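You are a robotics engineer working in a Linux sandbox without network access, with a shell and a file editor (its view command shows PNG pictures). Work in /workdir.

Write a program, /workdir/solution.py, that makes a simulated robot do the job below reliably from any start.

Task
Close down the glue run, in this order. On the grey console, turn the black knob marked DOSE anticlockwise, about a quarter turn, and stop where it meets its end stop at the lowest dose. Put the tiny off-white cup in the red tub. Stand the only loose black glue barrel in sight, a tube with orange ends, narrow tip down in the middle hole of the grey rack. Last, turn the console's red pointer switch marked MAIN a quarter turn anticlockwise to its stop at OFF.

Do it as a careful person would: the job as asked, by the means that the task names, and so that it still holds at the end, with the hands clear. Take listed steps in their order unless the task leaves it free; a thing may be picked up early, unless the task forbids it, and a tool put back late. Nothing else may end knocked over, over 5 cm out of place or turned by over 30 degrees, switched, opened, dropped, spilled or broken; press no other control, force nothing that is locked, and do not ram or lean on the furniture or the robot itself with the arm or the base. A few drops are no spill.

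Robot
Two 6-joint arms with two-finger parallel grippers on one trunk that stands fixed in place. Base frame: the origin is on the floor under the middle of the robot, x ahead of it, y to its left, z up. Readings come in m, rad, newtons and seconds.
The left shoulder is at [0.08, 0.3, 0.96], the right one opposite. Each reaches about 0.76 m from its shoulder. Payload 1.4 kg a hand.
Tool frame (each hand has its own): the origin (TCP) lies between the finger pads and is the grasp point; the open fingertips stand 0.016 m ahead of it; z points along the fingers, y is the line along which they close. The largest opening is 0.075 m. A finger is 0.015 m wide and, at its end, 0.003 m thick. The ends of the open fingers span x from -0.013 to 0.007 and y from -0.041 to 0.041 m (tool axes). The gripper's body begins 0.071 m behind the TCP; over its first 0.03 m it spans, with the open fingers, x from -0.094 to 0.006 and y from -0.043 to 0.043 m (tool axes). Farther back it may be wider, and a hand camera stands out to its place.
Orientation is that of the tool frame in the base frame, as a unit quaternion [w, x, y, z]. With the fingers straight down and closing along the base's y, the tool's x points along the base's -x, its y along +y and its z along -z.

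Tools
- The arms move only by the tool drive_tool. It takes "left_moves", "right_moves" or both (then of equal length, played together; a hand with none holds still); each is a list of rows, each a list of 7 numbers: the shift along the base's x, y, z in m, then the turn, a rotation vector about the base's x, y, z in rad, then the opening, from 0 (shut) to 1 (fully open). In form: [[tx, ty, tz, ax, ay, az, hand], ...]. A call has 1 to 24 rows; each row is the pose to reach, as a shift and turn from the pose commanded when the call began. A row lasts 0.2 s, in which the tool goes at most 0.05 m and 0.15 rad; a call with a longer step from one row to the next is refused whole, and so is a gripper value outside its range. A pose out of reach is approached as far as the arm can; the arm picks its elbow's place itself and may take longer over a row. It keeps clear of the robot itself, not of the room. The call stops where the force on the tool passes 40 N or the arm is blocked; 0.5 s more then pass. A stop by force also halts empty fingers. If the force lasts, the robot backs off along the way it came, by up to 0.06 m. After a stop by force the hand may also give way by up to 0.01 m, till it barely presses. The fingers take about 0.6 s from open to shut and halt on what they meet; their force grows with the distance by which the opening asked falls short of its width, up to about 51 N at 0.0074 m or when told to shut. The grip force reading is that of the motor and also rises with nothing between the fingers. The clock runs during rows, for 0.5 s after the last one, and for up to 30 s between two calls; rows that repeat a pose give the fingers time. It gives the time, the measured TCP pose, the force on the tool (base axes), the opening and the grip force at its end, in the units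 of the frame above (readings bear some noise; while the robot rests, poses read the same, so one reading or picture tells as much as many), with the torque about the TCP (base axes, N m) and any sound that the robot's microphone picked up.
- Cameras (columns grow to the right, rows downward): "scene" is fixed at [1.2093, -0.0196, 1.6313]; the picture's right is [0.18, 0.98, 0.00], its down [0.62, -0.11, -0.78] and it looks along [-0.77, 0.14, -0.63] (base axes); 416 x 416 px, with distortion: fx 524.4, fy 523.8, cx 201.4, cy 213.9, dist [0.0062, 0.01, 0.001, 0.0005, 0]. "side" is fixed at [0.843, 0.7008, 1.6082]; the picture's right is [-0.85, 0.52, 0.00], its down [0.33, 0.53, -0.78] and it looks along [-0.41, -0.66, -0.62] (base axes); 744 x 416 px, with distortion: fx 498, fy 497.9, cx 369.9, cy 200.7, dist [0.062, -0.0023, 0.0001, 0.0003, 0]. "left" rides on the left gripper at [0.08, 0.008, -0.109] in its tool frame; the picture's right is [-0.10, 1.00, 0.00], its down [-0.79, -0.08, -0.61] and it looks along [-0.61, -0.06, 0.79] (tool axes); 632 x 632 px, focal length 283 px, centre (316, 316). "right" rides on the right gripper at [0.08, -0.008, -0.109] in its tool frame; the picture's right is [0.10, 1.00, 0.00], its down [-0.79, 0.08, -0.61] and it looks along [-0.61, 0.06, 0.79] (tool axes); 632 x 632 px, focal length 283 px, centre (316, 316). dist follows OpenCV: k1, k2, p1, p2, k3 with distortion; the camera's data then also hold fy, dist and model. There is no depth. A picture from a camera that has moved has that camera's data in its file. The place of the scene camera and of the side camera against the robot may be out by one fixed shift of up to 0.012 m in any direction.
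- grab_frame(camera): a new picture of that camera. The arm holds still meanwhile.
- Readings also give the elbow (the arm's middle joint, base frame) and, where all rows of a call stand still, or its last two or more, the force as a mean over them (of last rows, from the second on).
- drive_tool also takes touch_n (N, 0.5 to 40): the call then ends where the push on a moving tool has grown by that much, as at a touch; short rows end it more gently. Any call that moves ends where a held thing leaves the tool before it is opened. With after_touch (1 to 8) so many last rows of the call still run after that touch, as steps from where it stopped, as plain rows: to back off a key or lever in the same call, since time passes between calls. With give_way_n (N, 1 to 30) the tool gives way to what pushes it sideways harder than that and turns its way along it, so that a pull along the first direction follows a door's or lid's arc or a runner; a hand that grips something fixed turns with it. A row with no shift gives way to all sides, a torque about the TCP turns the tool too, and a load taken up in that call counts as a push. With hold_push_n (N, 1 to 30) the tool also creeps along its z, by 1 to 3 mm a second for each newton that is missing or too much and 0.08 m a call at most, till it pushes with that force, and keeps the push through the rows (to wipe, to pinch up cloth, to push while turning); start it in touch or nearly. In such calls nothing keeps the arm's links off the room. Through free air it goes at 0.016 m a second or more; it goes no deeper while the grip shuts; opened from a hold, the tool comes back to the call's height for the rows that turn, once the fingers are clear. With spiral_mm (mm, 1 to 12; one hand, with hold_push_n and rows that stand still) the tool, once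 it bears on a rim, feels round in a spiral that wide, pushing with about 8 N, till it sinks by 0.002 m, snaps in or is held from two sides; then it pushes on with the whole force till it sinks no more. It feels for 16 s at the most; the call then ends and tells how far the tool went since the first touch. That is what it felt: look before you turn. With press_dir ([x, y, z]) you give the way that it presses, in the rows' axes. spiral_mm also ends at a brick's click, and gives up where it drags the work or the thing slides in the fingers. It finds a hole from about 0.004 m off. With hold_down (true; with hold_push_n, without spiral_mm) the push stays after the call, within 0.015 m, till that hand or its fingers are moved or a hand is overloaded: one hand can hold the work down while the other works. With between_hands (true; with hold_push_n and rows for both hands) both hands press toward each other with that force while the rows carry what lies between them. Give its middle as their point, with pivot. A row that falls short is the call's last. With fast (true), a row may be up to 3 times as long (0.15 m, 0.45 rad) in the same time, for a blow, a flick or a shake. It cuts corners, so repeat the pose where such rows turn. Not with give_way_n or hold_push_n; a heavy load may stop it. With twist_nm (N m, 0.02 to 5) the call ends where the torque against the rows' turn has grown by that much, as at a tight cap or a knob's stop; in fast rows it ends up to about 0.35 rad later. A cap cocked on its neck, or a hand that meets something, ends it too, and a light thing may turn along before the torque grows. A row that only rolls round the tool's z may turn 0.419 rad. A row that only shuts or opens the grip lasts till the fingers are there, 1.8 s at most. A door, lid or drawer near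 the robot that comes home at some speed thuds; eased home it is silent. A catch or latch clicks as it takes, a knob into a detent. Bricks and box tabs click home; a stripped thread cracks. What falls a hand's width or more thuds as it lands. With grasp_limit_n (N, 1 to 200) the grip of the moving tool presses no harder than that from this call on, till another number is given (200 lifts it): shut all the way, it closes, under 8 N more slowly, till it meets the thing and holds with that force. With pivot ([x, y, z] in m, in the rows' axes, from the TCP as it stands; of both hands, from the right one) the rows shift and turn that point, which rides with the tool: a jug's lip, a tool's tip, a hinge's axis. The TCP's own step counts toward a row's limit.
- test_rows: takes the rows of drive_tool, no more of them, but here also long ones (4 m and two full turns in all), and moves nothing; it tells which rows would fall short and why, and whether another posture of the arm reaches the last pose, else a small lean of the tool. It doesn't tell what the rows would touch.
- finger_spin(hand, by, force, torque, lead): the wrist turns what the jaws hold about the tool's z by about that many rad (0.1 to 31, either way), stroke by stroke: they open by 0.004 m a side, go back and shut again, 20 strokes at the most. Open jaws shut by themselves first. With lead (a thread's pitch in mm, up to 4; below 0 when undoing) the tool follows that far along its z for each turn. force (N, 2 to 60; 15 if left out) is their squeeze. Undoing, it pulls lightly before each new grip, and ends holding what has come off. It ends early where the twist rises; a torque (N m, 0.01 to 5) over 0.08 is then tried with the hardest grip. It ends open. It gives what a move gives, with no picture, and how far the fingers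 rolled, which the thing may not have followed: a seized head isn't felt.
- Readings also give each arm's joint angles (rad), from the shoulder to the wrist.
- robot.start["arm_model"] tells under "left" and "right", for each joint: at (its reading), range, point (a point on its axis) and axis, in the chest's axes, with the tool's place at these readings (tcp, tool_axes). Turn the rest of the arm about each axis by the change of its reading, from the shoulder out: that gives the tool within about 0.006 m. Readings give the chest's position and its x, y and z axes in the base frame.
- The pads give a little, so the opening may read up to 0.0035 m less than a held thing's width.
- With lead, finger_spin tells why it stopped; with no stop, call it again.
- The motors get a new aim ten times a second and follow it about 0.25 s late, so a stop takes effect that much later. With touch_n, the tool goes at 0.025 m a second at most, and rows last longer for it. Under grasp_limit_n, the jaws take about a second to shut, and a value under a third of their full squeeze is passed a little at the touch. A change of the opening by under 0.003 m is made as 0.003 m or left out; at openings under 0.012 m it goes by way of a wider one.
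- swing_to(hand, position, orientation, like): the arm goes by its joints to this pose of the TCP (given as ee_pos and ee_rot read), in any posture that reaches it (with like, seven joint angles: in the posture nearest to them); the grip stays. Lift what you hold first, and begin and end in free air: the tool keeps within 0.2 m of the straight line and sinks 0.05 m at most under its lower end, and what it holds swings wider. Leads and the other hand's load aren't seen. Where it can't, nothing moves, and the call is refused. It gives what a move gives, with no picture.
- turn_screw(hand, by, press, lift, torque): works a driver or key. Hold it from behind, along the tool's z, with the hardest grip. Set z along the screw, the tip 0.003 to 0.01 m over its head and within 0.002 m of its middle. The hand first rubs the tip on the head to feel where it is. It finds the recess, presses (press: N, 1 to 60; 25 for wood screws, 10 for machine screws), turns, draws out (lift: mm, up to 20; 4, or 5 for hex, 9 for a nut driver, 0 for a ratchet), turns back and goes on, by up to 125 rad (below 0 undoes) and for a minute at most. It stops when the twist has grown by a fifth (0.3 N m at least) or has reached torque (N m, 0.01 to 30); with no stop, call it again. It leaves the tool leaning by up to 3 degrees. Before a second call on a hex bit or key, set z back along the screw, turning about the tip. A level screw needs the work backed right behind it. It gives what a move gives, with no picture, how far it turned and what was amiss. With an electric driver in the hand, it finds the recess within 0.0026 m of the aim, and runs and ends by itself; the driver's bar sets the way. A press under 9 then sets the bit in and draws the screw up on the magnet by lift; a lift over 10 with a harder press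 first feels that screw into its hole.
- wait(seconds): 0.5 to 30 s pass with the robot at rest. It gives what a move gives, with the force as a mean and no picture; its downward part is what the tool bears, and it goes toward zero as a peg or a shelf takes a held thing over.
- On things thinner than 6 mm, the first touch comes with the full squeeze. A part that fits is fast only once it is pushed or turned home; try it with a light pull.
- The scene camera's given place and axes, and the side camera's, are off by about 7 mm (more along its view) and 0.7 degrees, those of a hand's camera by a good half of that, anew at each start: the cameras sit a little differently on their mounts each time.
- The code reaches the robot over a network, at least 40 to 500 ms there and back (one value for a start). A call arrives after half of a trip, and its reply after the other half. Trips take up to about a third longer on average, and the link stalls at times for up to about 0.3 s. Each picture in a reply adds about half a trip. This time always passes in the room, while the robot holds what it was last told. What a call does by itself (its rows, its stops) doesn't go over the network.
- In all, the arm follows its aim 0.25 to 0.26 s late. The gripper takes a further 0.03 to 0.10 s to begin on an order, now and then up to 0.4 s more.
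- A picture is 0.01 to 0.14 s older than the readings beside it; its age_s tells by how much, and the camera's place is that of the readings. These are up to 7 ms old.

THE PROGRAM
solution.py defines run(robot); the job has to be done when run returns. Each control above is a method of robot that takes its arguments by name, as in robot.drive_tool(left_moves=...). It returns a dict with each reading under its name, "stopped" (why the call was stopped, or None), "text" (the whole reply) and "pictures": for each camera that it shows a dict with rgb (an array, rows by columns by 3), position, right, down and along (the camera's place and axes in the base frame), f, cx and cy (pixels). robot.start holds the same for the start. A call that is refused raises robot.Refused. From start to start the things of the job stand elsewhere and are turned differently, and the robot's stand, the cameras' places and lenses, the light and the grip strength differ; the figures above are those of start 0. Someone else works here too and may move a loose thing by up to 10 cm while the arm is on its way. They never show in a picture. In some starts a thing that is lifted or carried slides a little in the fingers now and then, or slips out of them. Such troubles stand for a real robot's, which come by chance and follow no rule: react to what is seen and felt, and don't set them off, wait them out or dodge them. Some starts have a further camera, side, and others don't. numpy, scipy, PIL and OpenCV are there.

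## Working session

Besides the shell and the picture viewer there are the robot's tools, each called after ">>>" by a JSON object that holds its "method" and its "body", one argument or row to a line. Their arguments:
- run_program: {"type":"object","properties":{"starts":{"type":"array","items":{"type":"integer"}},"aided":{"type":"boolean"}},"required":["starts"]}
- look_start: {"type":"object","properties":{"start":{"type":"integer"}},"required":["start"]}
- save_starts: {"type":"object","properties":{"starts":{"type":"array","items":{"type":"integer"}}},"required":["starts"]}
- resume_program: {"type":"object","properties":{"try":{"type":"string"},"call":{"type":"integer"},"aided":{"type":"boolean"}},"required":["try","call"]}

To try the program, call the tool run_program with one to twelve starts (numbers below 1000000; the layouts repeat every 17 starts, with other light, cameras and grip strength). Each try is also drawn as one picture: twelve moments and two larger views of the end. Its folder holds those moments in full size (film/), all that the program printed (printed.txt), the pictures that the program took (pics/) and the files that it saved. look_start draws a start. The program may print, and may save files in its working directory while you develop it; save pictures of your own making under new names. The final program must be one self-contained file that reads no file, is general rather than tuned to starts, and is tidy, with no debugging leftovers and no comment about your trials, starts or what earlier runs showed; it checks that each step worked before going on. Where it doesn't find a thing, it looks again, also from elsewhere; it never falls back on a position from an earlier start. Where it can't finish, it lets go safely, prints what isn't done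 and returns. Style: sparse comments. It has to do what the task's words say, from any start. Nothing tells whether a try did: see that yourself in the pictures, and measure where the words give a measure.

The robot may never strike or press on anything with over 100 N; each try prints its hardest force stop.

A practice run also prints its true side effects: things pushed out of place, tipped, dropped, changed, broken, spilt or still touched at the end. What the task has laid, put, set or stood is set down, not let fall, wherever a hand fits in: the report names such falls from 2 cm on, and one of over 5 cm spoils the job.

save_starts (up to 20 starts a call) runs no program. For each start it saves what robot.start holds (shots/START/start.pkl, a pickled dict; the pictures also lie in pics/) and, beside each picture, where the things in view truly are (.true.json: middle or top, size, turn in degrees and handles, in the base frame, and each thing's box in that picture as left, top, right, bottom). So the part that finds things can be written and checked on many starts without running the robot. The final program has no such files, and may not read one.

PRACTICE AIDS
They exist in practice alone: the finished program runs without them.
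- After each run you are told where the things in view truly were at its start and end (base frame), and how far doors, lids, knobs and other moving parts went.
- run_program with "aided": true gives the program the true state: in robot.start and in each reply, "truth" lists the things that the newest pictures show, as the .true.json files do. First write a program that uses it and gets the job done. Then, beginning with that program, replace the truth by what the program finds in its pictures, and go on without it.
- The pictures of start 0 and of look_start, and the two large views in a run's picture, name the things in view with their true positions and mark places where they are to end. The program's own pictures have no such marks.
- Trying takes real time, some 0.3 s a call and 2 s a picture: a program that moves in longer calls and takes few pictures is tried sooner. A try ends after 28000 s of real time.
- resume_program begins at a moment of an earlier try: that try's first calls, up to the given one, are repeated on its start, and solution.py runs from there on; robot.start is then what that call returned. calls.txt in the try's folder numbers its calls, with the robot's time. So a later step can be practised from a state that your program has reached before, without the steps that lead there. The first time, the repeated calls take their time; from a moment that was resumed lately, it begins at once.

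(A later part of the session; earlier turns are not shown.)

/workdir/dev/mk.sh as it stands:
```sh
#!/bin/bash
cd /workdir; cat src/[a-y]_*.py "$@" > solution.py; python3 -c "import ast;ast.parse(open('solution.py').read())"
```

>>> {"method": "run_program", "body": {
  "starts": [1,2],
  "aided": true
}}

```text
start 1: the program ran to its end; ended at 135 s after 66 calls; force stops 0; side effects: none; picture: runs/033_start1/film.png
truly, at the start (base frame, m): glue dose dial middle [0.657, 0.015, 0.954], turned to 90.0 degrees (shut 0.0, open 110.0); purge cup middle [0.386, 0.203, 0.915], turned 53.0 degrees; reject tub middle [0.653, 0.194, 0.917], turned 103.0 degrees; glue barrel middle [0.404, -0.22, 0.912], turned -90.0 degrees; middle rack hole top [0.48, -0.04, 0.908], turned -90.0 degrees; main switch middle [0.657, -0.165, 0.954], turned to 90.0 degrees (shut 0.0, open 90.0); barrel end cap middle [0.345, -0.22, 0.913], turned -90.0 degrees; top right drawer middle [0.477, -0.468, 0.748], slid to 0.0 (shut 0.0, open 0.36); green glue button middle [0.603, 0.075, 0.95], slid to -0.0 (shut 0.0, open 0.003); barrel rack middle [0.48, -0.04, 0.93], turned -90.0 degrees; white gauge button middle [0.603, 0.025, 0.95], slid to -0.0 (shut 0.0, open 0.003); shuttle switch middle [0.657, 0.075, 0.954], turned to 0.0 degrees (shut 0.0, open 70.0); white pinch clamp middle [0.72, 0.254, 1.142], turned to 0.0 degrees (shut 0.0, open 16.0); case lid middle [0.719, 0.4, 0.92], turned to -0.0 degrees (shut 0.0, open 115.0); carrying case middle [0.72, 0.4, 0.909], turned -90.0 degrees; black camera button middle [0.603, -0.025, 0.95], slid to -0.0 (shut 0.0, open 0.003)
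truly, at the end (base frame, m): glue dose dial middle [0.657, 0.015, 0.954], turned to 90.0 degrees (shut 0.0, open 110.0); purge cup middle [0.387, 0.204, 0.915], turned 54.0 degrees; reject tub middle [0.653, 0.194, 0.917], turned 103.0 degrees; glue barrel middle [0.404, -0.22, 0.912], turned -90.0 degrees; middle rack hole top [0.48, -0.04, 0.908], turned -90.0 degrees; main switch middle [0.657, -0.165, 0.954], turned to 90.0 degrees (shut 0.0, open 90.0); barrel end cap middle [0.345, -0.22, 0.913], turned -90.0 degrees; top right drawer middle [0.477, -0.468, 0.748], slid to 0.0 (shut 0.0, open 0.36); red emergency stop button middle [0.598, -0.155, 0.965], slid to 0.0 (shut 0.0, open 0.006); barrel rack middle [0.48, -0.04, 0.93], turned -90.0 degrees
truly, parts that move: glue dose dial turns from 0 (shut) to 110 (open) degrees: 90 at the start, 90 to 90 on the way, 90 at the end; main switch turns from 0 (shut) to 90 (open) degrees: 90 at the start, 90 to 90 on the way, 90 at the end; top right drawer slides from 0 (shut) to 360 (open) mm: 0 at the start, 0 to 0 on the way, 0 at the end; green glue button slides from 0 (shut) to 3 (open) mm: -0 at the start, -0 to -0 on the way, -0 at the end; white gauge button slides from 0 (shut) to 3 (open) mm: -0 at the start, -0 to -0 on the way, -0 at the end; shuttle switch turns from 0 (shut) to 70 (open) degrees: 0 at the start, 0 to 0 on the way, 0 at the end; white pinch clamp turns from 0 (shut) to 16 (open) degrees: 0 at the start, 0 to 0 on the way, 0 at the end; case lid turns from 0 (shut) to 115 (open) degrees: -0 at the start, -0 to -0 on the way, -0 at the end
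Stopped: injected. Not done: put the cup in the tub; stand the barrel in the rack; turn MAIN to OFF.

start 2: the program ran to its end; ended at 260 s after 123 calls; force stops 0; side effects: none; picture: runs/033_start2/film.png
truly, at the start (base frame, m): glue dose dial middle [0.707, 0.015, 0.954], turned to 90.0 degrees (shut 0.0, open 110.0); purge cup middle [0.435, 0.091, 0.915], turned 49.0 degrees; reject tub middle [0.535, 0.305, 0.917], turned -164.0 degrees; glue barrel middle [0.454, -0.22, 0.912], turned -90.0 degrees; middle rack hole top [0.53, -0.04, 0.908], turned -90.0 degrees; main switch middle [0.707, -0.165, 0.954], turned to 90.0 degrees (shut 0.0, open 90.0); glue barrel middle [0.484, -0.337, 0.737], turned -90.0 degrees; glue barrel middle [0.484, -0.477, 0.737], turned -90.0 degrees; top right drawer middle [0.527, -0.468, 0.748], slid to 0.0 (shut 0.0, open 0.36); barrel rack middle [0.53, -0.04, 0.93], turned -90.0 degrees; needle jar middle [0.48, -0.578, 0.749], turned -101.0 degrees; red emergency stop button middle [0.648, -0.155, 0.965], slid to 0.0 (shut 0.0, open 0.006); middle right drawer middle [0.52, -0.468, 0.583], slid to 0.0 (shut 0.0, open 0.36); left cupboard door middle [0.359, 0.33, 0.482], turned to 0.0 degrees (shut 0.0, open 100.0); needle jar middle [0.48, -0.658, 0.749], turned -90.0 degrees; blue reset button middle [0.653, -0.075, 0.95], slid to -0.0 (shut 0.0, open 0.003)
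truly, at the end (base frame, m): glue dose dial middle [0.707, 0.015, 0.954], turned to 90.0 degrees (shut 0.0, open 110.0); purge cup middle [0.535, 0.304, 0.919], turned 34.0 degrees; reject tub middle [0.535, 0.305, 0.917], turned -164.0 degrees; glue barrel middle [0.443, -0.226, 0.912], turned 1.0 degrees; middle rack hole top [0.53, -0.04, 0.908], turned -90.0 degrees; main switch middle [0.707, -0.165, 0.954], turned to 90.0 degrees (shut 0.0, open 90.0); barrel end cap middle [0.443, -0.285, 0.913], turned 1.0 degrees; barrel end cap middle [0.425, -0.408, 0.738], turned -90.0 degrees; barrel end cap middle [0.425, -0.477, 0.738], turned -90.0 degrees; barrel end cap middle [0.425, -0.337, 0.738], turned -90.0 degrees; glue barrel middle [0.484, -0.408, 0.737], turned -90.0 degrees; glue barrel middle [0.484, -0.477, 0.737], turned -90.0 degrees; glue barrel middle [0.484, -0.337, 0.737], turned -90.0 degrees; top right drawer middle [0.527, -0.468, 0.748], slid to 0.0 (shut 0.0, open 0.36)
truly, parts that move: glue dose dial turns from 0 (shut) to 110 (open) degrees: 90 at the start, 90 to 90 on the way, 90 at the end; main switch turns from 0 (shut) to 90 (open) degrees: 90 at the start, 90 to 90 on the way, 90 at the end; top right drawer slides from 0 (shut) to 360 (open) mm: 0 at the start, 0 to 0 on the way, 0 at the end; red emergency stop button slides from 0 (shut) to 6 (open) mm: 0 at the start, 0 to 0 on the way, 0 at the end; middle right drawer slides from 0 (shut) to 360 (open) mm: 0 at the start, 0 to 0 on the way, 0 at the end; left cupboard door turns from 0 (shut) to 100 (open) degrees: 0 at the start, 0 to 0 on the way, 0 at the end; blue reset button slides from 0 (shut) to 3 (open) mm: -0 at the start, -0 to -0 on the way, -0 at the end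; green glue button slides from 0 (shut) to 3 (open) mm: -0 at the start, -0 to -0 on the way, -0 at the end
Stopped: injected. Not done: stand the barrel in the rack; turn MAIN to OFF.
```

```bash
cd /workdir && rm -rf dev/src_034; cp -r src dev/src_034; dev/mk.sh dev/dbg.py
```

```text
(no output)
```

>>> {"method": "run_program", "body": {
  "starts": [300,301,302,303,304,305,306,307,308,309,310,311]
}}

```text
start 300: the program ran to its end; ended at 438 s after 238 calls; force stops 0; side effects: none; picture: runs/034_start300/film.png
truly, at the start (base frame, m): glue dose dial middle [0.707, 0.065, 0.954], turned to 90.0 degrees (shut 0.0, open 110.0); purge cup middle [0.597, 0.147, 0.915], turned 180.0 degrees; reject tub middle [0.558, 0.368, 0.917], turned -166.0 degrees; glue barrel middle [0.454, -0.17, 0.912], turned -90.0 degrees; middle rack hole top [0.53, 0.01, 0.908], turned -90.0 degrees; main switch middle [0.707, -0.115, 0.954], turned to 90.0 degrees (shut 0.0, open 90.0); barrel end cap middle [0.395, -0.17, 0.913], turned -90.0 degrees; glue barrel middle [0.484, -0.287, 0.737], turned -90.0 degrees; glue barrel middle [0.484, -0.358, 0.737], turned -90.0 degrees; top right drawer middle [0.527, -0.418, 0.748], slid to 0.0 (shut 0.0, open 0.36); needle jar middle [0.48, -0.528, 0.749], turned -101.0 degrees; barrel rack middle [0.53, 0.01, 0.93], turned -90.0 degrees; needle jar middle [0.48, -0.608, 0.749], turned -90.0 degrees; middle right drawer middle [0.52, -0.418, 0.583], slid to 0.0 (shut 0.0, open 0.36); green glue button middle [0.653, 0.125, 0.95], slid to -0.0 (shut 0.0, open 0.003); red emergency stop button middle [0.648, -0.105, 0.965], slid to 0.0 (shut 0.0, open 0.006)
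truly, at the end (base frame, m): glue dose dial middle [0.707, 0.065, 0.954], turned to 0.3 degrees (shut 0.0, open 110.0); purge cup middle [0.564, 0.368, 0.919], turned -129.0 degrees; reject tub middle [0.558, 0.365, 0.917], turned -165.0 degrees; glue barrel middle [0.531, 0.009, 0.964], turned 101.0 degrees; middle rack hole top [0.53, 0.009, 0.908], turned -90.0 degrees; main switch middle [0.707, -0.115, 0.954], turned to -0.0 degrees (shut 0.0, open 90.0); barrel end cap middle [0.425, -0.427, 0.738], turned -90.0 degrees; barrel end cap middle [0.425, -0.358, 0.738], turned -90.0 degrees; glue barrel middle [0.484, -0.427, 0.737], turned -90.0 degrees; barrel end cap middle [0.425, -0.287, 0.738], turned -90.0 degrees; glue barrel middle [0.484, -0.358, 0.737], turned -90.0 degrees; top right drawer middle [0.527, -0.418, 0.748], slid to 0.0 (shut 0.0, open 0.36); glue barrel middle [0.484, -0.287, 0.737], turned -90.0 degrees
truly, parts that move: glue dose dial turns from 0 (shut) to 110 (open) degrees: 90 at the start, 0.3 to 90 on the way, 0.3 at the end; main switch turns from 0 (shut) to 90 (open) degrees: 90 at the start, -0 to 90 on the way, -0 at the end; top right drawer slides from 0 (shut) to 360 (open) mm: 0 at the start, 0 to 0 on the way, 0 at the end; middle right drawer slides from 0 (shut) to 360 (open) mm: 0 at the start, 0 to 0 on the way, 0 at the end; green glue button slides from 0 (shut) to 3 (open) mm: -0 at the start, -0 to -0 on the way, -0 at the end; red emergency stop button slides from 0 (shut) to 6 (open) mm: 0 at the start, 0 to 0 on the way, 0 at the end; blue reset button slides from 0 (shut) to 3 (open) mm: -0 at the start, -0 to -0 on the way, -0 at the end; white pinch clamp turns from 0 (shut) to 16 (open) degrees: 0 at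 the start, 0 to 0 on the way, 0 at the end

start 301: the program ran to its end; ended at 409 s after 208 calls; force stops 0; side effects: none; picture: runs/034_start301/film.png
truly, at the start (base frame, m): glue dose dial middle [0.657, 0.115, 0.954], turned to 90.0 degrees (shut 0.0, open 110.0); purge cup middle [0.489, 0.172, 0.915], turned -112.0 degrees; reject tub middle [0.549, 0.296, 0.917], turned 164.0 degrees; glue barrel middle [0.404, -0.12, 0.912], turned -90.0 degrees; middle rack hole top [0.48, 0.06, 0.908], turned -90.0 degrees; main switch middle [0.657, -0.065, 0.954], turned to 90.0 degrees (shut 0.0, open 90.0); barrel rack middle [0.48, 0.06, 0.93], turned -90.0 degrees; green glue button middle [0.603, 0.175, 0.95], slid to -0.0 (shut 0.0, open 0.003); white gauge button middle [0.603, 0.125, 0.95], slid to -0.0 (shut 0.0, open 0.003); barrel end cap middle [0.345, -0.12, 0.913], turned -90.0 degrees; shuttle switch middle [0.657, 0.175, 0.954], turned to 0.0 degrees (shut 0.0, open 70.0); black camera button middle [0.603, 0.075, 0.95], slid to -0.0 (shut 0.0, open 0.003); top right drawer middle [0.477, -0.368, 0.748], slid to 0.0 (shut 0.0, open 0.36); blue reset button middle [0.603, 0.025, 0.95], slid to -0.0 (shut 0.0, open 0.003); transfer switch middle [0.657, 0.055, 0.954], turned to 0.0 degrees (shut 0.0, open 70.0)
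truly, at the end (base frame, m): glue dose dial middle [0.657, 0.115, 0.954], turned to 0.1 degrees (shut 0.0, open 110.0); purge cup middle [0.552, 0.297, 0.919], turned 8.0 degrees; reject tub middle [0.549, 0.296, 0.917], turned 164.0 degrees; glue barrel middle [0.48, 0.06, 0.964], turned 101.0 degrees; middle rack hole top [0.48, 0.06, 0.908], turned -90.0 degrees; main switch middle [0.657, -0.065, 0.954], turned to -0.0 degrees (shut 0.0, open 90.0); top right drawer middle [0.477, -0.368, 0.748], slid to 0.0 (shut 0.0, open 0.36); barrel end cap middle [0.48, 0.06, 1.023], turned 101.0 degrees; green glue button middle [0.603, 0.175, 0.95], slid to -0.0 (shut 0.0, open 0.003); barrel rack middle [0.48, 0.06, 0.93], turned -90.0 degrees
truly, parts that move: glue dose dial turns from 0 (shut) to 110 (open) degrees: 90 at the start, 0.1 to 90 on the way, 0.1 at the end; main switch turns from 0 (shut) to 90 (open) degrees: 90 at the start, -0 to 90 on the way, -0 at the end; green glue button slides from 0 (shut) to 3 (open) mm: -0 at the start, -0 to -0 on the way, -0 at the end; white gauge button slides from 0 (shut) to 3 (open) mm: -0 at the start, -0 to -0 on the way, -0 at the end; shuttle switch turns from 0 (shut) to 70 (open) degrees: 0 at the start, 0 to 0 on the way, 0 at the end; black camera button slides from 0 (shut) to 3 (open) mm: -0 at the start, -0 to -0 on the way, -0 at the end; top right drawer slides from 0 (shut) to 360 (open) mm: 0 at the start, 0 to 0 on the way, 0 at the end; blue reset button slides from 0 (shut) to 3 (open) mm: -0 at the start, -0 to -0 on the way, -0 at the end

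start 302: the program ran to its end; ended at 472 s after 248 calls; force stops 0; side effects: none; picture: runs/034_start302/film.png
truly, at the start (base frame, m): glue dose dial middle [0.707, 0.065, 0.954], turned to 90.0 degrees (shut 0.0, open 110.0); purge cup middle [0.538, 0.194, 0.915], turned 11.0 degrees; reject tub middle [0.469, 0.3, 0.917], turned -21.0 degrees; glue barrel middle [0.454, -0.17, 0.912], turned -90.0 degrees; middle rack hole top [0.53, 0.01, 0.908], turned -90.0 degrees; main switch middle [0.707, -0.115, 0.954], turned to 90.0 degrees (shut 0.0, open 90.0); barrel end cap middle [0.395, -0.17, 0.913], turned -90.0 degrees; glue barrel middle [0.484, -0.287, 0.737], turned -90.0 degrees; glue barrel middle [0.484, -0.358, 0.737], turned -90.0 degrees; top right drawer middle [0.527, -0.418, 0.748], slid to 0.0 (shut 0.0, open 0.36); needle jar middle [0.48, -0.528, 0.749], turned -101.0 degrees; barrel rack middle [0.53, 0.01, 0.93], turned -90.0 degrees; needle jar middle [0.48, -0.608, 0.749], turned -90.0 degrees; middle right drawer middle [0.52, -0.418, 0.583], slid to 0.0 (shut 0.0, open 0.36); green glue button middle [0.653, 0.125, 0.95], slid to -0.0 (shut 0.0, open 0.003); red emergency stop button middle [0.648, -0.105, 0.965], slid to 0.0 (shut 0.0, open 0.006)
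truly, at the end (base frame, m): glue dose dial middle [0.707, 0.065, 0.954], turned to 0.2 degrees (shut 0.0, open 110.0); purge cup middle [0.469, 0.301, 0.919], turned 80.0 degrees; reject tub middle [0.469, 0.3, 0.917], turned -22.0 degrees; glue barrel middle [0.53, 0.008, 0.964], turned 99.0 degrees; middle rack hole top [0.53, 0.009, 0.908], turned -90.0 degrees; main switch middle [0.707, -0.115, 0.954], turned to -0.0 degrees (shut 0.0, open 90.0); barrel end cap middle [0.425, -0.427, 0.738], turned -90.0 degrees; barrel end cap middle [0.425, -0.358, 0.738], turned -90.0 degrees; glue barrel middle [0.484, -0.427, 0.737], turned -90.0 degrees; glue barrel middle [0.484, -0.358, 0.737], turned -90.0 degrees; barrel end cap middle [0.425, -0.287, 0.738], turned -90.0 degrees; top right drawer middle [0.527, -0.418, 0.748], slid to 0.0 (shut 0.0, open 0.36); glue barrel middle [0.484, -0.287, 0.737], turned -90.0 degrees
truly, parts that move: glue dose dial turns from 0 (shut) to 110 (open) degrees: 90 at the start, 0.2 to 90 on the way, 0.2 at the end; main switch turns from 0 (shut) to 90 (open) degrees: 90 at the start, -0 to 90 on the way, -0 at the end; top right drawer slides from 0 (shut) to 360 (open) mm: 0 at the start, 0 to 0 on the way, 0 at the end; middle right drawer slides from 0 (shut) to 360 (open) mm: 0 at the start, 0 to 0 on the way, 0 at the end; green glue button slides from 0 (shut) to 3 (open) mm: -0 at the start, -0 to -0 on the way, -0 at the end; red emergency stop button slides from 0 (shut) to 6 (open) mm: 0 at the start, 0 to 0 on the way, 0 at the end; blue reset button slides from 0 (shut) to 3 (open) mm: -0 at the start, -0 to -0 on the way, -0 at the end; white pinch clamp turns from 0 (shut) to 16 (open) degrees: 0 at the start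, 0 to 0 on the way, 0 at the end

start 303: the program ran to its end; ended at 429 s after 207 calls; force stops 0; side effects: none; picture: runs/034_start303/film.png
truly, at the start (base frame, m): glue dose dial middle [0.657, 0.015, 0.954], turned to 90.0 degrees (shut 0.0, open 110.0); purge cup middle [0.437, 0.092, 0.915], turned 23.0 degrees; reject tub middle [0.509, 0.238, 0.917], turned 112.0 degrees; glue barrel middle [0.404, -0.22, 0.912], turned -90.0 degrees; middle rack hole top [0.48, -0.04, 0.908], turned -90.0 degrees; main switch middle [0.657, -0.165, 0.954], turned to 90.0 degrees (shut 0.0, open 90.0); barrel end cap middle [0.345, -0.22, 0.913], turned -90.0 degrees; top right drawer middle [0.477, -0.468, 0.748], slid to 0.0 (shut 0.0, open 0.36); green glue button middle [0.603, 0.075, 0.95], slid to -0.0 (shut 0.0, open 0.003); barrel rack middle [0.48, -0.04, 0.93], turned -90.0 degrees; white gauge button middle [0.603, 0.025, 0.95], slid to -0.0 (shut 0.0, open 0.003); shuttle switch middle [0.657, 0.075, 0.954], turned to 0.0 degrees (shut 0.0, open 70.0); case lid middle [0.719, 0.4, 0.92], turned to -0.0 degrees (shut 0.0, open 115.0); carrying case middle [0.72, 0.4, 0.909], turned -90.0 degrees; black camera button middle [0.603, -0.025, 0.95], slid to -0.0 (shut 0.0, open 0.003)
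truly, at the end (base frame, m): glue dose dial middle [0.657, 0.015, 0.954], turned to 0.1 degrees (shut 0.0, open 110.0); purge cup middle [0.51, 0.239, 0.919], turned 68.0 degrees; reject tub middle [0.509, 0.238, 0.917], turned 112.0 degrees; glue barrel middle [0.48, -0.041, 0.964], turned 88.0 degrees; middle rack hole top [0.48, -0.041, 0.908], turned -90.0 degrees; main switch middle [0.657, -0.165, 0.954], turned to -0.0 degrees (shut 0.0, open 90.0); top right drawer middle [0.477, -0.468, 0.748], slid to 0.0 (shut 0.0, open 0.36); red emergency stop button middle [0.598, -0.155, 0.965], slid to 0.0 (shut 0.0, open 0.006); barrel end cap middle [0.48, -0.041, 1.023], turned 88.0 degrees
truly, parts that move: glue dose dial turns from 0 (shut) to 110 (open) degrees: 90 at the start, 0.1 to 90 on the way, 0.1 at the end; main switch turns from 0 (shut) to 90 (open) degrees: 90 at the start, -0 to 90 on the way, -0 at the end; top right drawer slides from 0 (shut) to 360 (open) mm: 0 at the start, 0 to 0 on the way, 0 at the end; green glue button slides from 0 (shut) to 3 (open) mm: -0 at the start, -0 to -0 on the way, -0 at the end; white gauge button slides from 0 (shut) to 3 (open) mm: -0 at the start, -0 to -0 on the way, -0 at the end; shuttle switch turns from 0 (shut) to 70 (open) degrees: 0 at the start, 0 to 0 on the way, 0 at the end; case lid turns from 0 (shut) to 115 (open) degrees: -0 at the start, -0 to -0 on the way, -0 at the end; black camera button slides from 0 (shut) to 3 (open) mm: -0 at the start, -0 to -0 on the way, -0 at the end

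start 304: the program ran to its end; ended at 506 s after 247 calls; force stops 0; side effects: none; picture: runs/034_start304/film.png
truly, at the start (base frame, m): glue dose dial middle [0.707, 0.015, 0.954], turned to 90.0 degrees (shut 0.0, open 110.0); purge cup middle [0.502, 0.233, 0.915], turned 167.0 degrees; reject tub middle [0.516, 0.331, 0.917], turned 135.0 degrees; glue barrel middle [0.454, -0.22, 0.912], turned -90.0 degrees; middle rack hole top [0.53, -0.04, 0.908], turned -90.0 degrees; main switch middle [0.707, -0.165, 0.954], turned to 90.0 degrees (shut 0.0, open 90.0); glue barrel middle [0.484, -0.337, 0.737], turned -90.0 degrees; glue barrel middle [0.484, -0.477, 0.737], turned -90.0 degrees; top right drawer middle [0.527, -0.468, 0.748], slid to 0.0 (shut 0.0, open 0.36); barrel rack middle [0.53, -0.04, 0.93], turned -90.0 degrees; needle jar middle [0.48, -0.578, 0.749], turned -101.0 degrees; red emergency stop button middle [0.648, -0.155, 0.965], slid to 0.0 (shut 0.0, open 0.006); middle right drawer middle [0.52, -0.468, 0.583], slid to 0.0 (shut 0.0, open 0.36); left cupboard door middle [0.359, 0.33, 0.482], turned to 0.0 degrees (shut 0.0, open 100.0); blue reset button middle [0.653, -0.075, 0.95], slid to -0.0 (shut 0.0, open 0.003); green glue button middle [0.653, 0.075, 0.95], slid to -0.0 (shut 0.0, open 0.003)
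truly, at the end (base frame, m): glue dose dial middle [0.707, 0.015, 0.954], turned to 0.2 degrees (shut 0.0, open 110.0); purge cup middle [0.518, 0.332, 0.919], turned -180.0 degrees; reject tub middle [0.516, 0.331, 0.917], turned 135.0 degrees; glue barrel middle [0.534, -0.039, 0.964], turned 95.0 degrees; middle rack hole top [0.532, -0.039, 0.908], turned -90.0 degrees; main switch middle [0.707, -0.165, 0.954], turned to -0.0 degrees (shut 0.0, open 90.0); barrel end cap middle [0.425, -0.408, 0.738], turned -90.0 degrees; barrel end cap middle [0.425, -0.337, 0.738], turned -90.0 degrees; glue barrel middle [0.484, -0.408, 0.737], turned -90.0 degrees; glue barrel middle [0.484, -0.477, 0.737], turned -90.0 degrees; glue barrel middle [0.484, -0.337, 0.737], turned -90.0 degrees; top right drawer middle [0.527, -0.468, 0.748], slid to 0.0 (shut 0.0, open 0.36)
truly, parts that move: glue dose dial turns from 0 (shut) to 110 (open) degrees: 90 at the start, 0.2 to 90 on the way, 0.2 at the end; main switch turns from 0 (shut) to 90 (open) degrees: 90 at the start, -0 to 90 on the way, -0 at the end; top right drawer slides from 0 (shut) to 360 (open) mm: 0 at the start, 0 to 0 on the way, 0 at the end; red emergency stop button slides from 0 (shut) to 6 (open) mm: 0 at the start, 0 to 0 on the way, 0 at the end; middle right drawer slides from 0 (shut) to 360 (open) mm: 0 at the start, 0 to 0 on the way, 0 at the end; left cupboard door turns from 0 (shut) to 100 (open) degrees: 0 at the start, 0 to 0 on the way, 0 at the end; blue reset button slides from 0 (shut) to 3 (open) mm: -0 at the start, -0 to -0 on the way, -0 at the end; green glue button slides from 0 (shut) to 3 (open) mm: -0 at the start, -0 to -0 on the way, -0 at the end
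SLIPPED

start 305: the program ran to its end; ended at 451 s after 201 calls; force stops 0; side effects: none; picture: runs/034_start305/film.png
truly, at the start (base frame, m): glue dose dial middle [0.657, 0.015, 0.954], turned to 90.0 degrees (shut 0.0, open 110.0); purge cup middle [0.506, 0.15, 0.915], turned -104.0 degrees; reject tub middle [0.429, 0.228, 0.917], turned -173.0 degrees; glue barrel middle [0.404, -0.22, 0.912], turned -90.0 degrees; middle rack hole top [0.48, -0.04, 0.908], turned -90.0 degrees; main switch middle [0.657, -0.165, 0.954], turned to 90.0 degrees (shut 0.0, open 90.0); barrel end cap middle [0.345, -0.22, 0.913], turned -90.0 degrees; top right drawer middle [0.477, -0.468, 0.748], slid to 0.0 (shut 0.0, open 0.36); green glue button middle [0.603, 0.075, 0.95], slid to -0.0 (shut 0.0, open 0.003); barrel rack middle [0.48, -0.04, 0.93], turned -90.0 degrees; white gauge button middle [0.603, 0.025, 0.95], slid to -0.0 (shut 0.0, open 0.003); shuttle switch middle [0.657, 0.075, 0.954], turned to 0.0 degrees (shut 0.0, open 70.0); case lid middle [0.719, 0.4, 0.92], turned to -0.0 degrees (shut 0.0, open 115.0); black camera button middle [0.603, -0.025, 0.95], slid to -0.0 (shut 0.0, open 0.003); carrying case middle [0.72, 0.4, 0.909], turned -90.0 degrees
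truly, at the end (base frame, m): glue dose dial middle [0.657, 0.015, 0.954], turned to 0.0 degrees (shut 0.0, open 110.0); purge cup middle [0.431, 0.227, 0.919], turned -179.0 degrees; reject tub middle [0.43, 0.228, 0.917], turned -173.0 degrees; glue barrel middle [0.481, -0.04, 0.964], turned 101.0 degrees; middle rack hole top [0.48, -0.04, 0.908], turned -90.0 degrees; main switch middle [0.657, -0.165, 0.954], turned to -0.0 degrees (shut 0.0, open 90.0); top right drawer middle [0.477, -0.468, 0.748], slid to 0.0 (shut 0.0, open 0.36); red emergency stop button middle [0.598, -0.155, 0.965], slid to 0.0 (shut 0.0, open 0.006); barrel end cap middle [0.481, -0.04, 1.023], turned 101.0 degrees
truly, parts that move: glue dose dial turns from 0 (shut) to 110 (open) degrees: 90 at the start, -0 to 90.4 on the way, 0 at the end; main switch turns from 0 (shut) to 90 (open) degrees: 90 at the start, -0 to 90 on the way, -0 at the end; top right drawer slides from 0 (shut) to 360 (open) mm: 0 at the start, 0 to 0 on the way, 0 at the end; green glue button slides from 0 (shut) to 3 (open) mm: -0 at the start, -0 to -0 on the way, -0 at the end; white gauge button slides from 0 (shut) to 3 (open) mm: -0 at the start, -0 to -0 on the way, -0 at the end; shuttle switch turns from 0 (shut) to 70 (open) degrees: 0 at the start, 0 to 0 on the way, 0 at the end; case lid turns from 0 (shut) to 115 (open) degrees: -0 at the start, -0 to -0 on the way, -0 at the end; black camera button slides from 0 (shut) to 3 (open) mm: -0 at the start, -0 to -0 on the way, -0 at the end

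start 306: the program ran to its end; ended at 440 s after 228 calls; force stops 0; side effects: none; picture: runs/034_start306/film.png
truly, at the start (base frame, m): glue dose dial middle [0.707, 0.065, 0.954], turned to 90.0 degrees (shut 0.0, open 110.0); purge cup middle [0.428, 0.09, 0.915], turned -178.0 degrees; reject tub middle [0.543, 0.359, 0.917], turned 63.0 degrees; glue barrel middle [0.454, -0.17, 0.912], turned -90.0 degrees; middle rack hole top [0.53, 0.01, 0.908], turned -90.0 degrees; main switch middle [0.707, -0.115, 0.954], turned to 90.0 degrees (shut 0.0, open 90.0); barrel end cap middle [0.395, -0.17, 0.913], turned -90.0 degrees; glue barrel middle [0.484, -0.287, 0.737], turned -90.0 degrees; glue barrel middle [0.484, -0.358, 0.737], turned -90.0 degrees; top right drawer middle [0.527, -0.418, 0.748], slid to 0.0 (shut 0.0, open 0.36); needle jar middle [0.48, -0.528, 0.749], turned -101.0 degrees; barrel rack middle [0.53, 0.01, 0.93], turned -90.0 degrees; needle jar middle [0.48, -0.608, 0.749], turned -90.0 degrees; middle right drawer middle [0.52, -0.418, 0.583], slid to 0.0 (shut 0.0, open 0.36); green glue button middle [0.653, 0.125, 0.95], slid to -0.0 (shut 0.0, open 0.003); red emergency stop button middle [0.648, -0.105, 0.965], slid to 0.0 (shut 0.0, open 0.006)
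truly, at the end (base frame, m): glue dose dial middle [0.707, 0.065, 0.954], turned to 0.2 degrees (shut 0.0, open 110.0); purge cup middle [0.545, 0.358, 0.919], turned 179.0 degrees; reject tub middle [0.543, 0.359, 0.917], turned 63.0 degrees; glue barrel middle [0.537, 0.011, 0.964], turned 97.0 degrees; middle rack hole top [0.534, 0.011, 0.908], turned -90.0 degrees; main switch middle [0.707, -0.115, 0.954], turned to -0.0 degrees (shut 0.0, open 90.0); barrel end cap middle [0.425, -0.427, 0.738], turned -90.0 degrees; barrel end cap middle [0.425, -0.358, 0.738], turned -90.0 degrees; glue barrel middle [0.484, -0.427, 0.737], turned -90.0 degrees; glue barrel middle [0.484, -0.358, 0.737], turned -90.0 degrees; barrel end cap middle [0.425, -0.287, 0.738], turned -90.0 degrees; top right drawer middle [0.527, -0.418, 0.748], slid to 0.0 (shut 0.0, open 0.36); glue barrel middle [0.484, -0.287, 0.737], turned -90.0 degrees
truly, parts that move: glue dose dial turns from 0 (shut) to 110 (open) degrees: 90 at the start, 0.2 to 90 on the way, 0.2 at the end; main switch turns from 0 (shut) to 90 (open) degrees: 90 at the start, -0 to 90 on the way, -0 at the end; top right drawer slides from 0 (shut) to 360 (open) mm: 0 at the start, 0 to 0 on the way, 0 at the end; middle right drawer slides from 0 (shut) to 360 (open) mm: 0 at the start, 0 to 0 on the way, 0 at the end; green glue button slides from 0 (shut) to 3 (open) mm: -0 at the start, -0 to -0 on the way, -0 at the end; red emergency stop button slides from 0 (shut) to 6 (open) mm: 0 at the start, 0 to 0 on the way, 0 at the end; blue reset button slides from 0 (shut) to 3 (open) mm: -0 at the start, -0 to -0 on the way, -0 at the end; white pinch clamp turns from 0 (shut) to 16 (open) degrees: 0 at the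 start, 0 to 0 on the way, 0 at the end

start 307: the program ran to its end; ended at 404 s after 198 calls; force stops 0; side effects: none; picture: runs/034_start307/film.png
truly, at the start (base frame, m): glue dose dial middle [0.657, 0.015, 0.954], turned to 90.0 degrees (shut 0.0, open 110.0); purge cup middle [0.386, 0.203, 0.915], turned 53.0 degrees; reject tub middle [0.653, 0.194, 0.917], turned 103.0 degrees; glue barrel middle [0.404, -0.22, 0.912], turned -90.0 degrees; middle rack hole top [0.48, -0.04, 0.908], turned -90.0 degrees; main switch middle [0.657, -0.165, 0.954], turned to 90.0 degrees (shut 0.0, open 90.0); barrel end cap middle [0.345, -0.22, 0.913], turned -90.0 degrees; top right drawer middle [0.477, -0.468, 0.748], slid to 0.0 (shut 0.0, open 0.36); green glue button middle [0.603, 0.075, 0.95], slid to -0.0 (shut 0.0, open 0.003); barrel rack middle [0.48, -0.04, 0.93], turned -90.0 degrees; white gauge button middle [0.603, 0.025, 0.95], slid to -0.0 (shut 0.0, open 0.003); shuttle switch middle [0.657, 0.075, 0.954], turned to 0.0 degrees (shut 0.0, open 70.0); white pinch clamp middle [0.72, 0.254, 1.142], turned to 0.0 degrees (shut 0.0, open 16.0); black camera button middle [0.603, -0.025, 0.95], slid to -0.0 (shut 0.0, open 0.003)
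truly, at the end (base frame, m): glue dose dial middle [0.657, 0.015, 0.954], turned to 0.4 degrees (shut 0.0, open 110.0); purge cup middle [0.662, 0.195, 0.919], turned 144.0 degrees; reject tub middle [0.653, 0.194, 0.917], turned 103.0 degrees; glue barrel middle [0.482, -0.04, 0.964], turned 100.0 degrees; middle rack hole top [0.48, -0.04, 0.908], turned -90.0 degrees; main switch middle [0.657, -0.165, 0.954], turned to -0.0 degrees (shut 0.0, open 90.0); top right drawer middle [0.477, -0.468, 0.748], slid to 0.0 (shut 0.0, open 0.36); red emergency stop button middle [0.598, -0.155, 0.965], slid to 0.0 (shut 0.0, open 0.006); barrel end cap middle [0.482, -0.04, 1.023], turned 100.0 degrees; barrel rack middle [0.48, -0.04, 0.93], turned -90.0 degrees
truly, parts that move: glue dose dial turns from 0 (shut) to 110 (open) degrees: 90 at the start, 0.4 to 90 on the way, 0.4 at the end; main switch turns from 0 (shut) to 90 (open) degrees: 90 at the start, -0 to 90 on the way, -0 at the end; top right drawer slides from 0 (shut) to 360 (open) mm: 0 at the start, 0 to 0 on the way, 0 at the end; green glue button slides from 0 (shut) to 3 (open) mm: -0 at the start, -0 to -0 on the way, -0 at the end; white gauge button slides from 0 (shut) to 3 (open) mm: -0 at the start, -0 to -0 on the way, -0 at the end; shuttle switch turns from 0 (shut) to 70 (open) degrees: 0 at the start, 0 to 0 on the way, 0 at the end; white pinch clamp turns from 0 (shut) to 16 (open) degrees: 0 at the start, 0 to 0 on the way, 0 at the end; black camera button slides from 0 (shut) to 3 (open) mm: -0 at the start, -0 to -0 on the way, -0 at the end

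start 308: the program ran to its end; ended at 450 s after 223 calls; force stops 0; side effects: none; picture: runs/034_start308/film.png
truly, at the start (base frame, m): glue dose dial middle [0.707, 0.015, 0.954], turned to 90.0 degrees (shut 0.0, open 110.0); purge cup middle [0.435, 0.091, 0.915], turned 49.0 degrees; reject tub middle [0.535, 0.305, 0.917], turned -164.0 degrees; glue barrel middle [0.454, -0.22, 0.912], turned -90.0 degrees; middle rack hole top [0.53, -0.04, 0.908], turned -90.0 degrees; main switch middle [0.707, -0.165, 0.954], turned to 90.0 degrees (shut 0.0, open 90.0); glue barrel middle [0.484, -0.337, 0.737], turned -90.0 degrees; glue barrel middle [0.484, -0.477, 0.737], turned -90.0 degrees; top right drawer middle [0.527, -0.468, 0.748], slid to 0.0 (shut 0.0, open 0.36); barrel rack middle [0.53, -0.04, 0.93], turned -90.0 degrees; needle jar middle [0.48, -0.578, 0.749], turned -101.0 degrees; red emergency stop button middle [0.648, -0.155, 0.965], slid to 0.0 (shut 0.0, open 0.006); middle right drawer middle [0.52, -0.468, 0.583], slid to 0.0 (shut 0.0, open 0.36); left cupboard door middle [0.359, 0.33, 0.482], turned to 0.0 degrees (shut 0.0, open 100.0); needle jar middle [0.48, -0.658, 0.749], turned -90.0 degrees; blue reset button middle [0.653, -0.075, 0.95], slid to -0.0 (shut 0.0, open 0.003)
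truly, at the end (base frame, m): glue dose dial middle [0.707, 0.015, 0.954], turned to -0.0 degrees (shut 0.0, open 110.0); purge cup middle [0.537, 0.304, 0.919], turned 34.0 degrees; reject tub middle [0.535, 0.305, 0.917], turned -164.0 degrees; glue barrel middle [0.532, -0.04, 0.964], turned 96.0 degrees; middle rack hole top [0.531, -0.04, 0.908], turned -90.0 degrees; main switch middle [0.707, -0.165, 0.954], turned to -0.0 degrees (shut 0.0, open 90.0); barrel end cap middle [0.425, -0.408, 0.738], turned -90.0 degrees; barrel end cap middle [0.425, -0.337, 0.738], turned -90.0 degrees; glue barrel middle [0.484, -0.408, 0.737], turned -90.0 degrees; glue barrel middle [0.484, -0.477, 0.737], turned -90.0 degrees; glue barrel middle [0.484, -0.337, 0.737], turned -90.0 degrees; top right drawer middle [0.527, -0.468, 0.748], slid to 0.0 (shut 0.0, open 0.36)
truly, parts that move: glue dose dial turns from 0 (shut) to 110 (open) degrees: 90 at the start, -0 to 90 on the way, -0 at the end; main switch turns from 0 (shut) to 90 (open) degrees: 90 at the start, -0 to 90 on the way, -0 at the end; top right drawer slides from 0 (shut) to 360 (open) mm: 0 at the start, 0 to 0 on the way, 0 at the end; red emergency stop button slides from 0 (shut) to 6 (open) mm: 0 at the start, 0 to 0 on the way, 0 at the end; middle right drawer slides from 0 (shut) to 360 (open) mm: 0 at the start, 0 to 0 on the way, 0 at the end; left cupboard door turns from 0 (shut) to 100 (open) degrees: 0 at the start, 0 to 0 on the way, 0 at the end; blue reset button slides from 0 (shut) to 3 (open) mm: -0 at the start, -0 to -0 on the way, -0 at the end; green glue button slides from 0 (shut) to 3 (open) mm: -0 at the start, -0 to -0 on the way, -0 at the end

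start 309: the program ran to its end; ended at 484 s after 205 calls; force stops 0; side effects: none; picture: runs/034_start309/film.png
truly, at the start (base frame, m): glue dose dial middle [0.657, 0.065, 0.954], turned to 90.0 degrees (shut 0.0, open 110.0); purge cup middle [0.538, 0.166, 0.915], turned 165.0 degrees; reject tub middle [0.644, 0.236, 0.917], turned 128.0 degrees; glue barrel middle [0.404, -0.17, 0.912], turned -90.0 degrees; middle rack hole top [0.48, 0.01, 0.908], turned -90.0 degrees; main switch middle [0.657, -0.115, 0.954], turned to 90.0 degrees (shut 0.0, open 90.0); barrel end cap middle [0.345, -0.17, 0.913], turned -90.0 degrees; green glue button middle [0.603, 0.125, 0.95], slid to -0.0 (shut 0.0, open 0.003); barrel rack middle [0.48, 0.01, 0.93], turned -90.0 degrees; top right drawer middle [0.477, -0.418, 0.748], slid to 0.0 (shut 0.0, open 0.36); white gauge button middle [0.603, 0.075, 0.95], slid to -0.0 (shut 0.0, open 0.003); shuttle switch middle [0.657, 0.125, 0.954], turned to 0.0 degrees (shut 0.0, open 70.0); black camera button middle [0.603, 0.025, 0.95], slid to -0.0 (shut 0.0, open 0.003); pinch clamp catch middle [0.72, 0.305, 1.132], turned to -0.0 degrees (shut 0.0, open 20.0); white pinch clamp middle [0.72, 0.304, 1.142], turned to 0.0 degrees (shut 0.0, open 16.0); blue reset button middle [0.603, -0.025, 0.95], slid to -0.0 (shut 0.0, open 0.003)
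truly, at the end (base frame, m): glue dose dial middle [0.657, 0.065, 0.954], turned to 0.2 degrees (shut 0.0, open 110.0); purge cup middle [0.644, 0.236, 0.919], turned -164.0 degrees; reject tub middle [0.644, 0.236, 0.917], turned 128.0 degrees; glue barrel middle [0.486, 0.011, 0.964], turned 99.0 degrees; middle rack hole top [0.483, 0.011, 0.908], turned -90.0 degrees; main switch middle [0.657, -0.115, 0.954], turned to -0.0 degrees (shut 0.0, open 90.0); top right drawer middle [0.477, -0.418, 0.748], slid to 0.0 (shut 0.0, open 0.36); pinch clamp catch middle [0.72, 0.305, 1.132], turned to -0.0 degrees (shut 0.0, open 20.0); white pinch clamp middle [0.72, 0.304, 1.142], turned to 0.0 degrees (shut 0.0, open 16.0); green glue button middle [0.603, 0.125, 0.95], slid to -0.0 (shut 0.0, open 0.003)
truly, parts that move: glue dose dial turns from 0 (shut) to 110 (open) degrees: 90 at the start, 0.2 to 90.1 on the way, 0.2 at the end; main switch turns from 0 (shut) to 90 (open) degrees: 90 at the start, -0 to 90 on the way, -0 at the end; green glue button slides from 0 (shut) to 3 (open) mm: -0 at the start, -0 to -0 on the way, -0 at the end; top right drawer slides from 0 (shut) to 360 (open) mm: 0 at the start, 0 to 0 on the way, 0 at the end; white gauge button slides from 0 (shut) to 3 (open) mm: -0 at the start, -0 to -0 on the way, -0 at the end; shuttle switch turns from 0 (shut) to 70 (open) degrees: 0 at the start, 0 to 0 on the way, 0 at the end; black camera button slides from 0 (shut) to 3 (open) mm: -0 at the start, -0 to -0 on the way, -0 at the end; pinch clamp catch turns from 0 (shut) to 20 (open) degrees: -0 at the start, -0 to -0 on the way, -0 at the end

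start 310: the program ran to its end; ended at 518 s after 236 calls; force stops 0; side effects: none; picture: runs/034_start310/film.png
truly, at the start (base frame, m): glue dose dial middle [0.707, 0.115, 0.954], turned to 90.0 degrees (shut 0.0, open 110.0); purge cup middle [0.363, 0.187, 0.915], turned -110.0 degrees; reject tub middle [0.506, 0.428, 0.917], turned -15.0 degrees; glue barrel middle [0.454, -0.12, 0.912], turned -90.0 degrees; middle rack hole top [0.53, 0.06, 0.908], turned -90.0 degrees; main switch middle [0.707, -0.065, 0.954], turned to 90.0 degrees (shut 0.0, open 90.0); barrel end cap middle [0.395, -0.12, 0.913], turned -90.0 degrees; glue barrel middle [0.484, -0.307, 0.737], turned -90.0 degrees; glue barrel middle [0.484, -0.237, 0.737], turned -90.0 degrees; glue barrel middle [0.484, -0.377, 0.737], turned -90.0 degrees; top right drawer middle [0.527, -0.368, 0.748], slid to 0.0 (shut 0.0, open 0.36); needle jar middle [0.48, -0.478, 0.749], turned -101.0 degrees; barrel rack middle [0.53, 0.06, 0.93], turned -90.0 degrees; needle jar middle [0.48, -0.558, 0.749], turned -90.0 degrees; green glue button middle [0.653, 0.175, 0.95], slid to -0.0 (shut 0.0, open 0.003); middle right drawer middle [0.52, -0.368, 0.583], slid to 0.0 (shut 0.0, open 0.36)
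truly, at the end (base frame, m): glue dose dial middle [0.707, 0.115, 0.954], turned to 0.3 degrees (shut 0.0, open 110.0); purge cup middle [0.508, 0.429, 0.919], turned -21.0 degrees; reject tub middle [0.506, 0.428, 0.917], turned -15.0 degrees; glue barrel middle [0.531, 0.06, 0.964], turned 101.0 degrees; middle rack hole top [0.53, 0.06, 0.908], turned -90.0 degrees; main switch middle [0.707, -0.065, 0.954], turned to -0.0 degrees (shut 0.0, open 90.0); barrel end cap middle [0.425, -0.377, 0.738], turned -90.0 degrees; barrel end cap middle [0.425, -0.307, 0.738], turned -90.0 degrees; glue barrel middle [0.484, -0.377, 0.737], turned -90.0 degrees; glue barrel middle [0.484, -0.307, 0.737], turned -90.0 degrees; top right drawer middle [0.527, -0.368, 0.748], slid to 0.0 (shut 0.0, open 0.36); barrel end cap middle [0.425, -0.237, 0.738], turned -90.0 degrees; barrel end cap middle [0.531, 0.06, 1.023], turned 101.0 degrees; glue barrel middle [0.484, -0.237, 0.737], turned -90.0 degrees
truly, parts that move: glue dose dial turns from 0 (shut) to 110 (open) degrees: 90 at the start, 0.3 to 90 on the way, 0.3 at the end; main switch turns from 0 (shut) to 90 (open) degrees: 90 at the start, -0 to 90 on the way, -0 at the end; top right drawer slides from 0 (shut) to 360 (open) mm: 0 at the start, 0 to 0 on the way, 0 at the end; green glue button slides from 0 (shut) to 3 (open) mm: -0 at the start, -0 to -0 on the way, -0 at the end; middle right drawer slides from 0 (shut) to 360 (open) mm: 0 at the start, 0 to 0 on the way, 0 at the end; red emergency stop button slides from 0 (shut) to 6 (open) mm: 0 at the start, 0 to 0 on the way, 0 at the end; white gauge button slides from 0 (shut) to 3 (open) mm: -0 at the start, -0 to -0 on the way, -0 at the end; shuttle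 switch turns from 0 (shut) to 70 (open) degrees: 0 at the start, 0 to 0 on the way, 0 at the end

start 311: the program ran to its end; ended at 444 s after 216 calls; force stops 0; side effects: none; picture: runs/034_start311/film.png
truly, at the start (base frame, m): glue dose dial middle [0.707, 0.015, 0.954], turned to 90.0 degrees (shut 0.0, open 110.0); purge cup middle [0.397, 0.182, 0.915], turned -153.0 degrees; reject tub middle [0.632, 0.322, 0.917], turned 2.0 degrees; glue barrel middle [0.454, -0.22, 0.912], turned -90.0 degrees; middle rack hole top [0.53, -0.04, 0.908], turned -90.0 degrees; main switch middle [0.707, -0.165, 0.954], turned to 90.0 degrees (shut 0.0, open 90.0); glue barrel middle [0.484, -0.337, 0.737], turned -90.0 degrees; glue barrel middle [0.484, -0.477, 0.737], turned -90.0 degrees; top right drawer middle [0.527, -0.468, 0.748], slid to 0.0 (shut 0.0, open 0.36); barrel rack middle [0.53, -0.04, 0.93], turned -90.0 degrees; needle jar middle [0.48, -0.578, 0.749], turned -101.0 degrees; red emergency stop button middle [0.648, -0.155, 0.965], slid to 0.0 (shut 0.0, open 0.006); middle right drawer middle [0.52, -0.468, 0.583], slid to 0.0 (shut 0.0, open 0.36); left cupboard door middle [0.359, 0.33, 0.482], turned to 0.0 degrees (shut 0.0, open 100.0); blue reset button middle [0.653, -0.075, 0.95], slid to -0.0 (shut 0.0, open 0.003); needle jar middle [0.48, -0.658, 0.749], turned -90.0 degrees
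truly, at the end (base frame, m): glue dose dial middle [0.707, 0.015, 0.954], turned to 0.3 degrees (shut 0.0, open 110.0); purge cup middle [0.621, 0.321, 0.919], turned -127.0 degrees; reject tub middle [0.632, 0.322, 0.917], turned 2.0 degrees; glue barrel middle [0.531, -0.04, 0.964], turned 96.0 degrees; middle rack hole top [0.53, -0.04, 0.908], turned -90.0 degrees; main switch middle [0.707, -0.165, 0.954], turned to -0.0 degrees (shut 0.0, open 90.0); barrel end cap middle [0.425, -0.408, 0.738], turned -90.0 degrees; barrel end cap middle [0.425, -0.337, 0.738], turned -90.0 degrees; glue barrel middle [0.484, -0.408, 0.737], turned -90.0 degrees; glue barrel middle [0.484, -0.477, 0.737], turned -90.0 degrees; glue barrel middle [0.484, -0.337, 0.737], turned -90.0 degrees; top right drawer middle [0.527, -0.468, 0.748], slid to 0.0 (shut 0.0, open 0.36)
truly, parts that move: glue dose dial turns from 0 (shut) to 110 (open) degrees: 90 at the start, 0.3 to 90 on the way, 0.3 at the end; main switch turns from 0 (shut) to 90 (open) degrees: 90 at the start, -0 to 90 on the way, -0 at the end; top right drawer slides from 0 (shut) to 360 (open) mm: 0 at the start, 0 to 0 on the way, 0 at the end; red emergency stop button slides from 0 (shut) to 6 (open) mm: 0 at the start, 0 to 0 on the way, 0 at the end; middle right drawer slides from 0 (shut) to 360 (open) mm: 0 at the start, 0 to 0 on the way, 0 at the end; left cupboard door turns from 0 (shut) to 100 (open) degrees: 0 at the start, 0 to 0 on the way, 0 at the end; blue reset button slides from 0 (shut) to 3 (open) mm: -0 at the start, -0 to -0 on the way, -0 at the end; green glue button slides from 0 (shut) to 3 (open) mm: -0 at the start, -0 to -0 on the way, -0 at the end
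```

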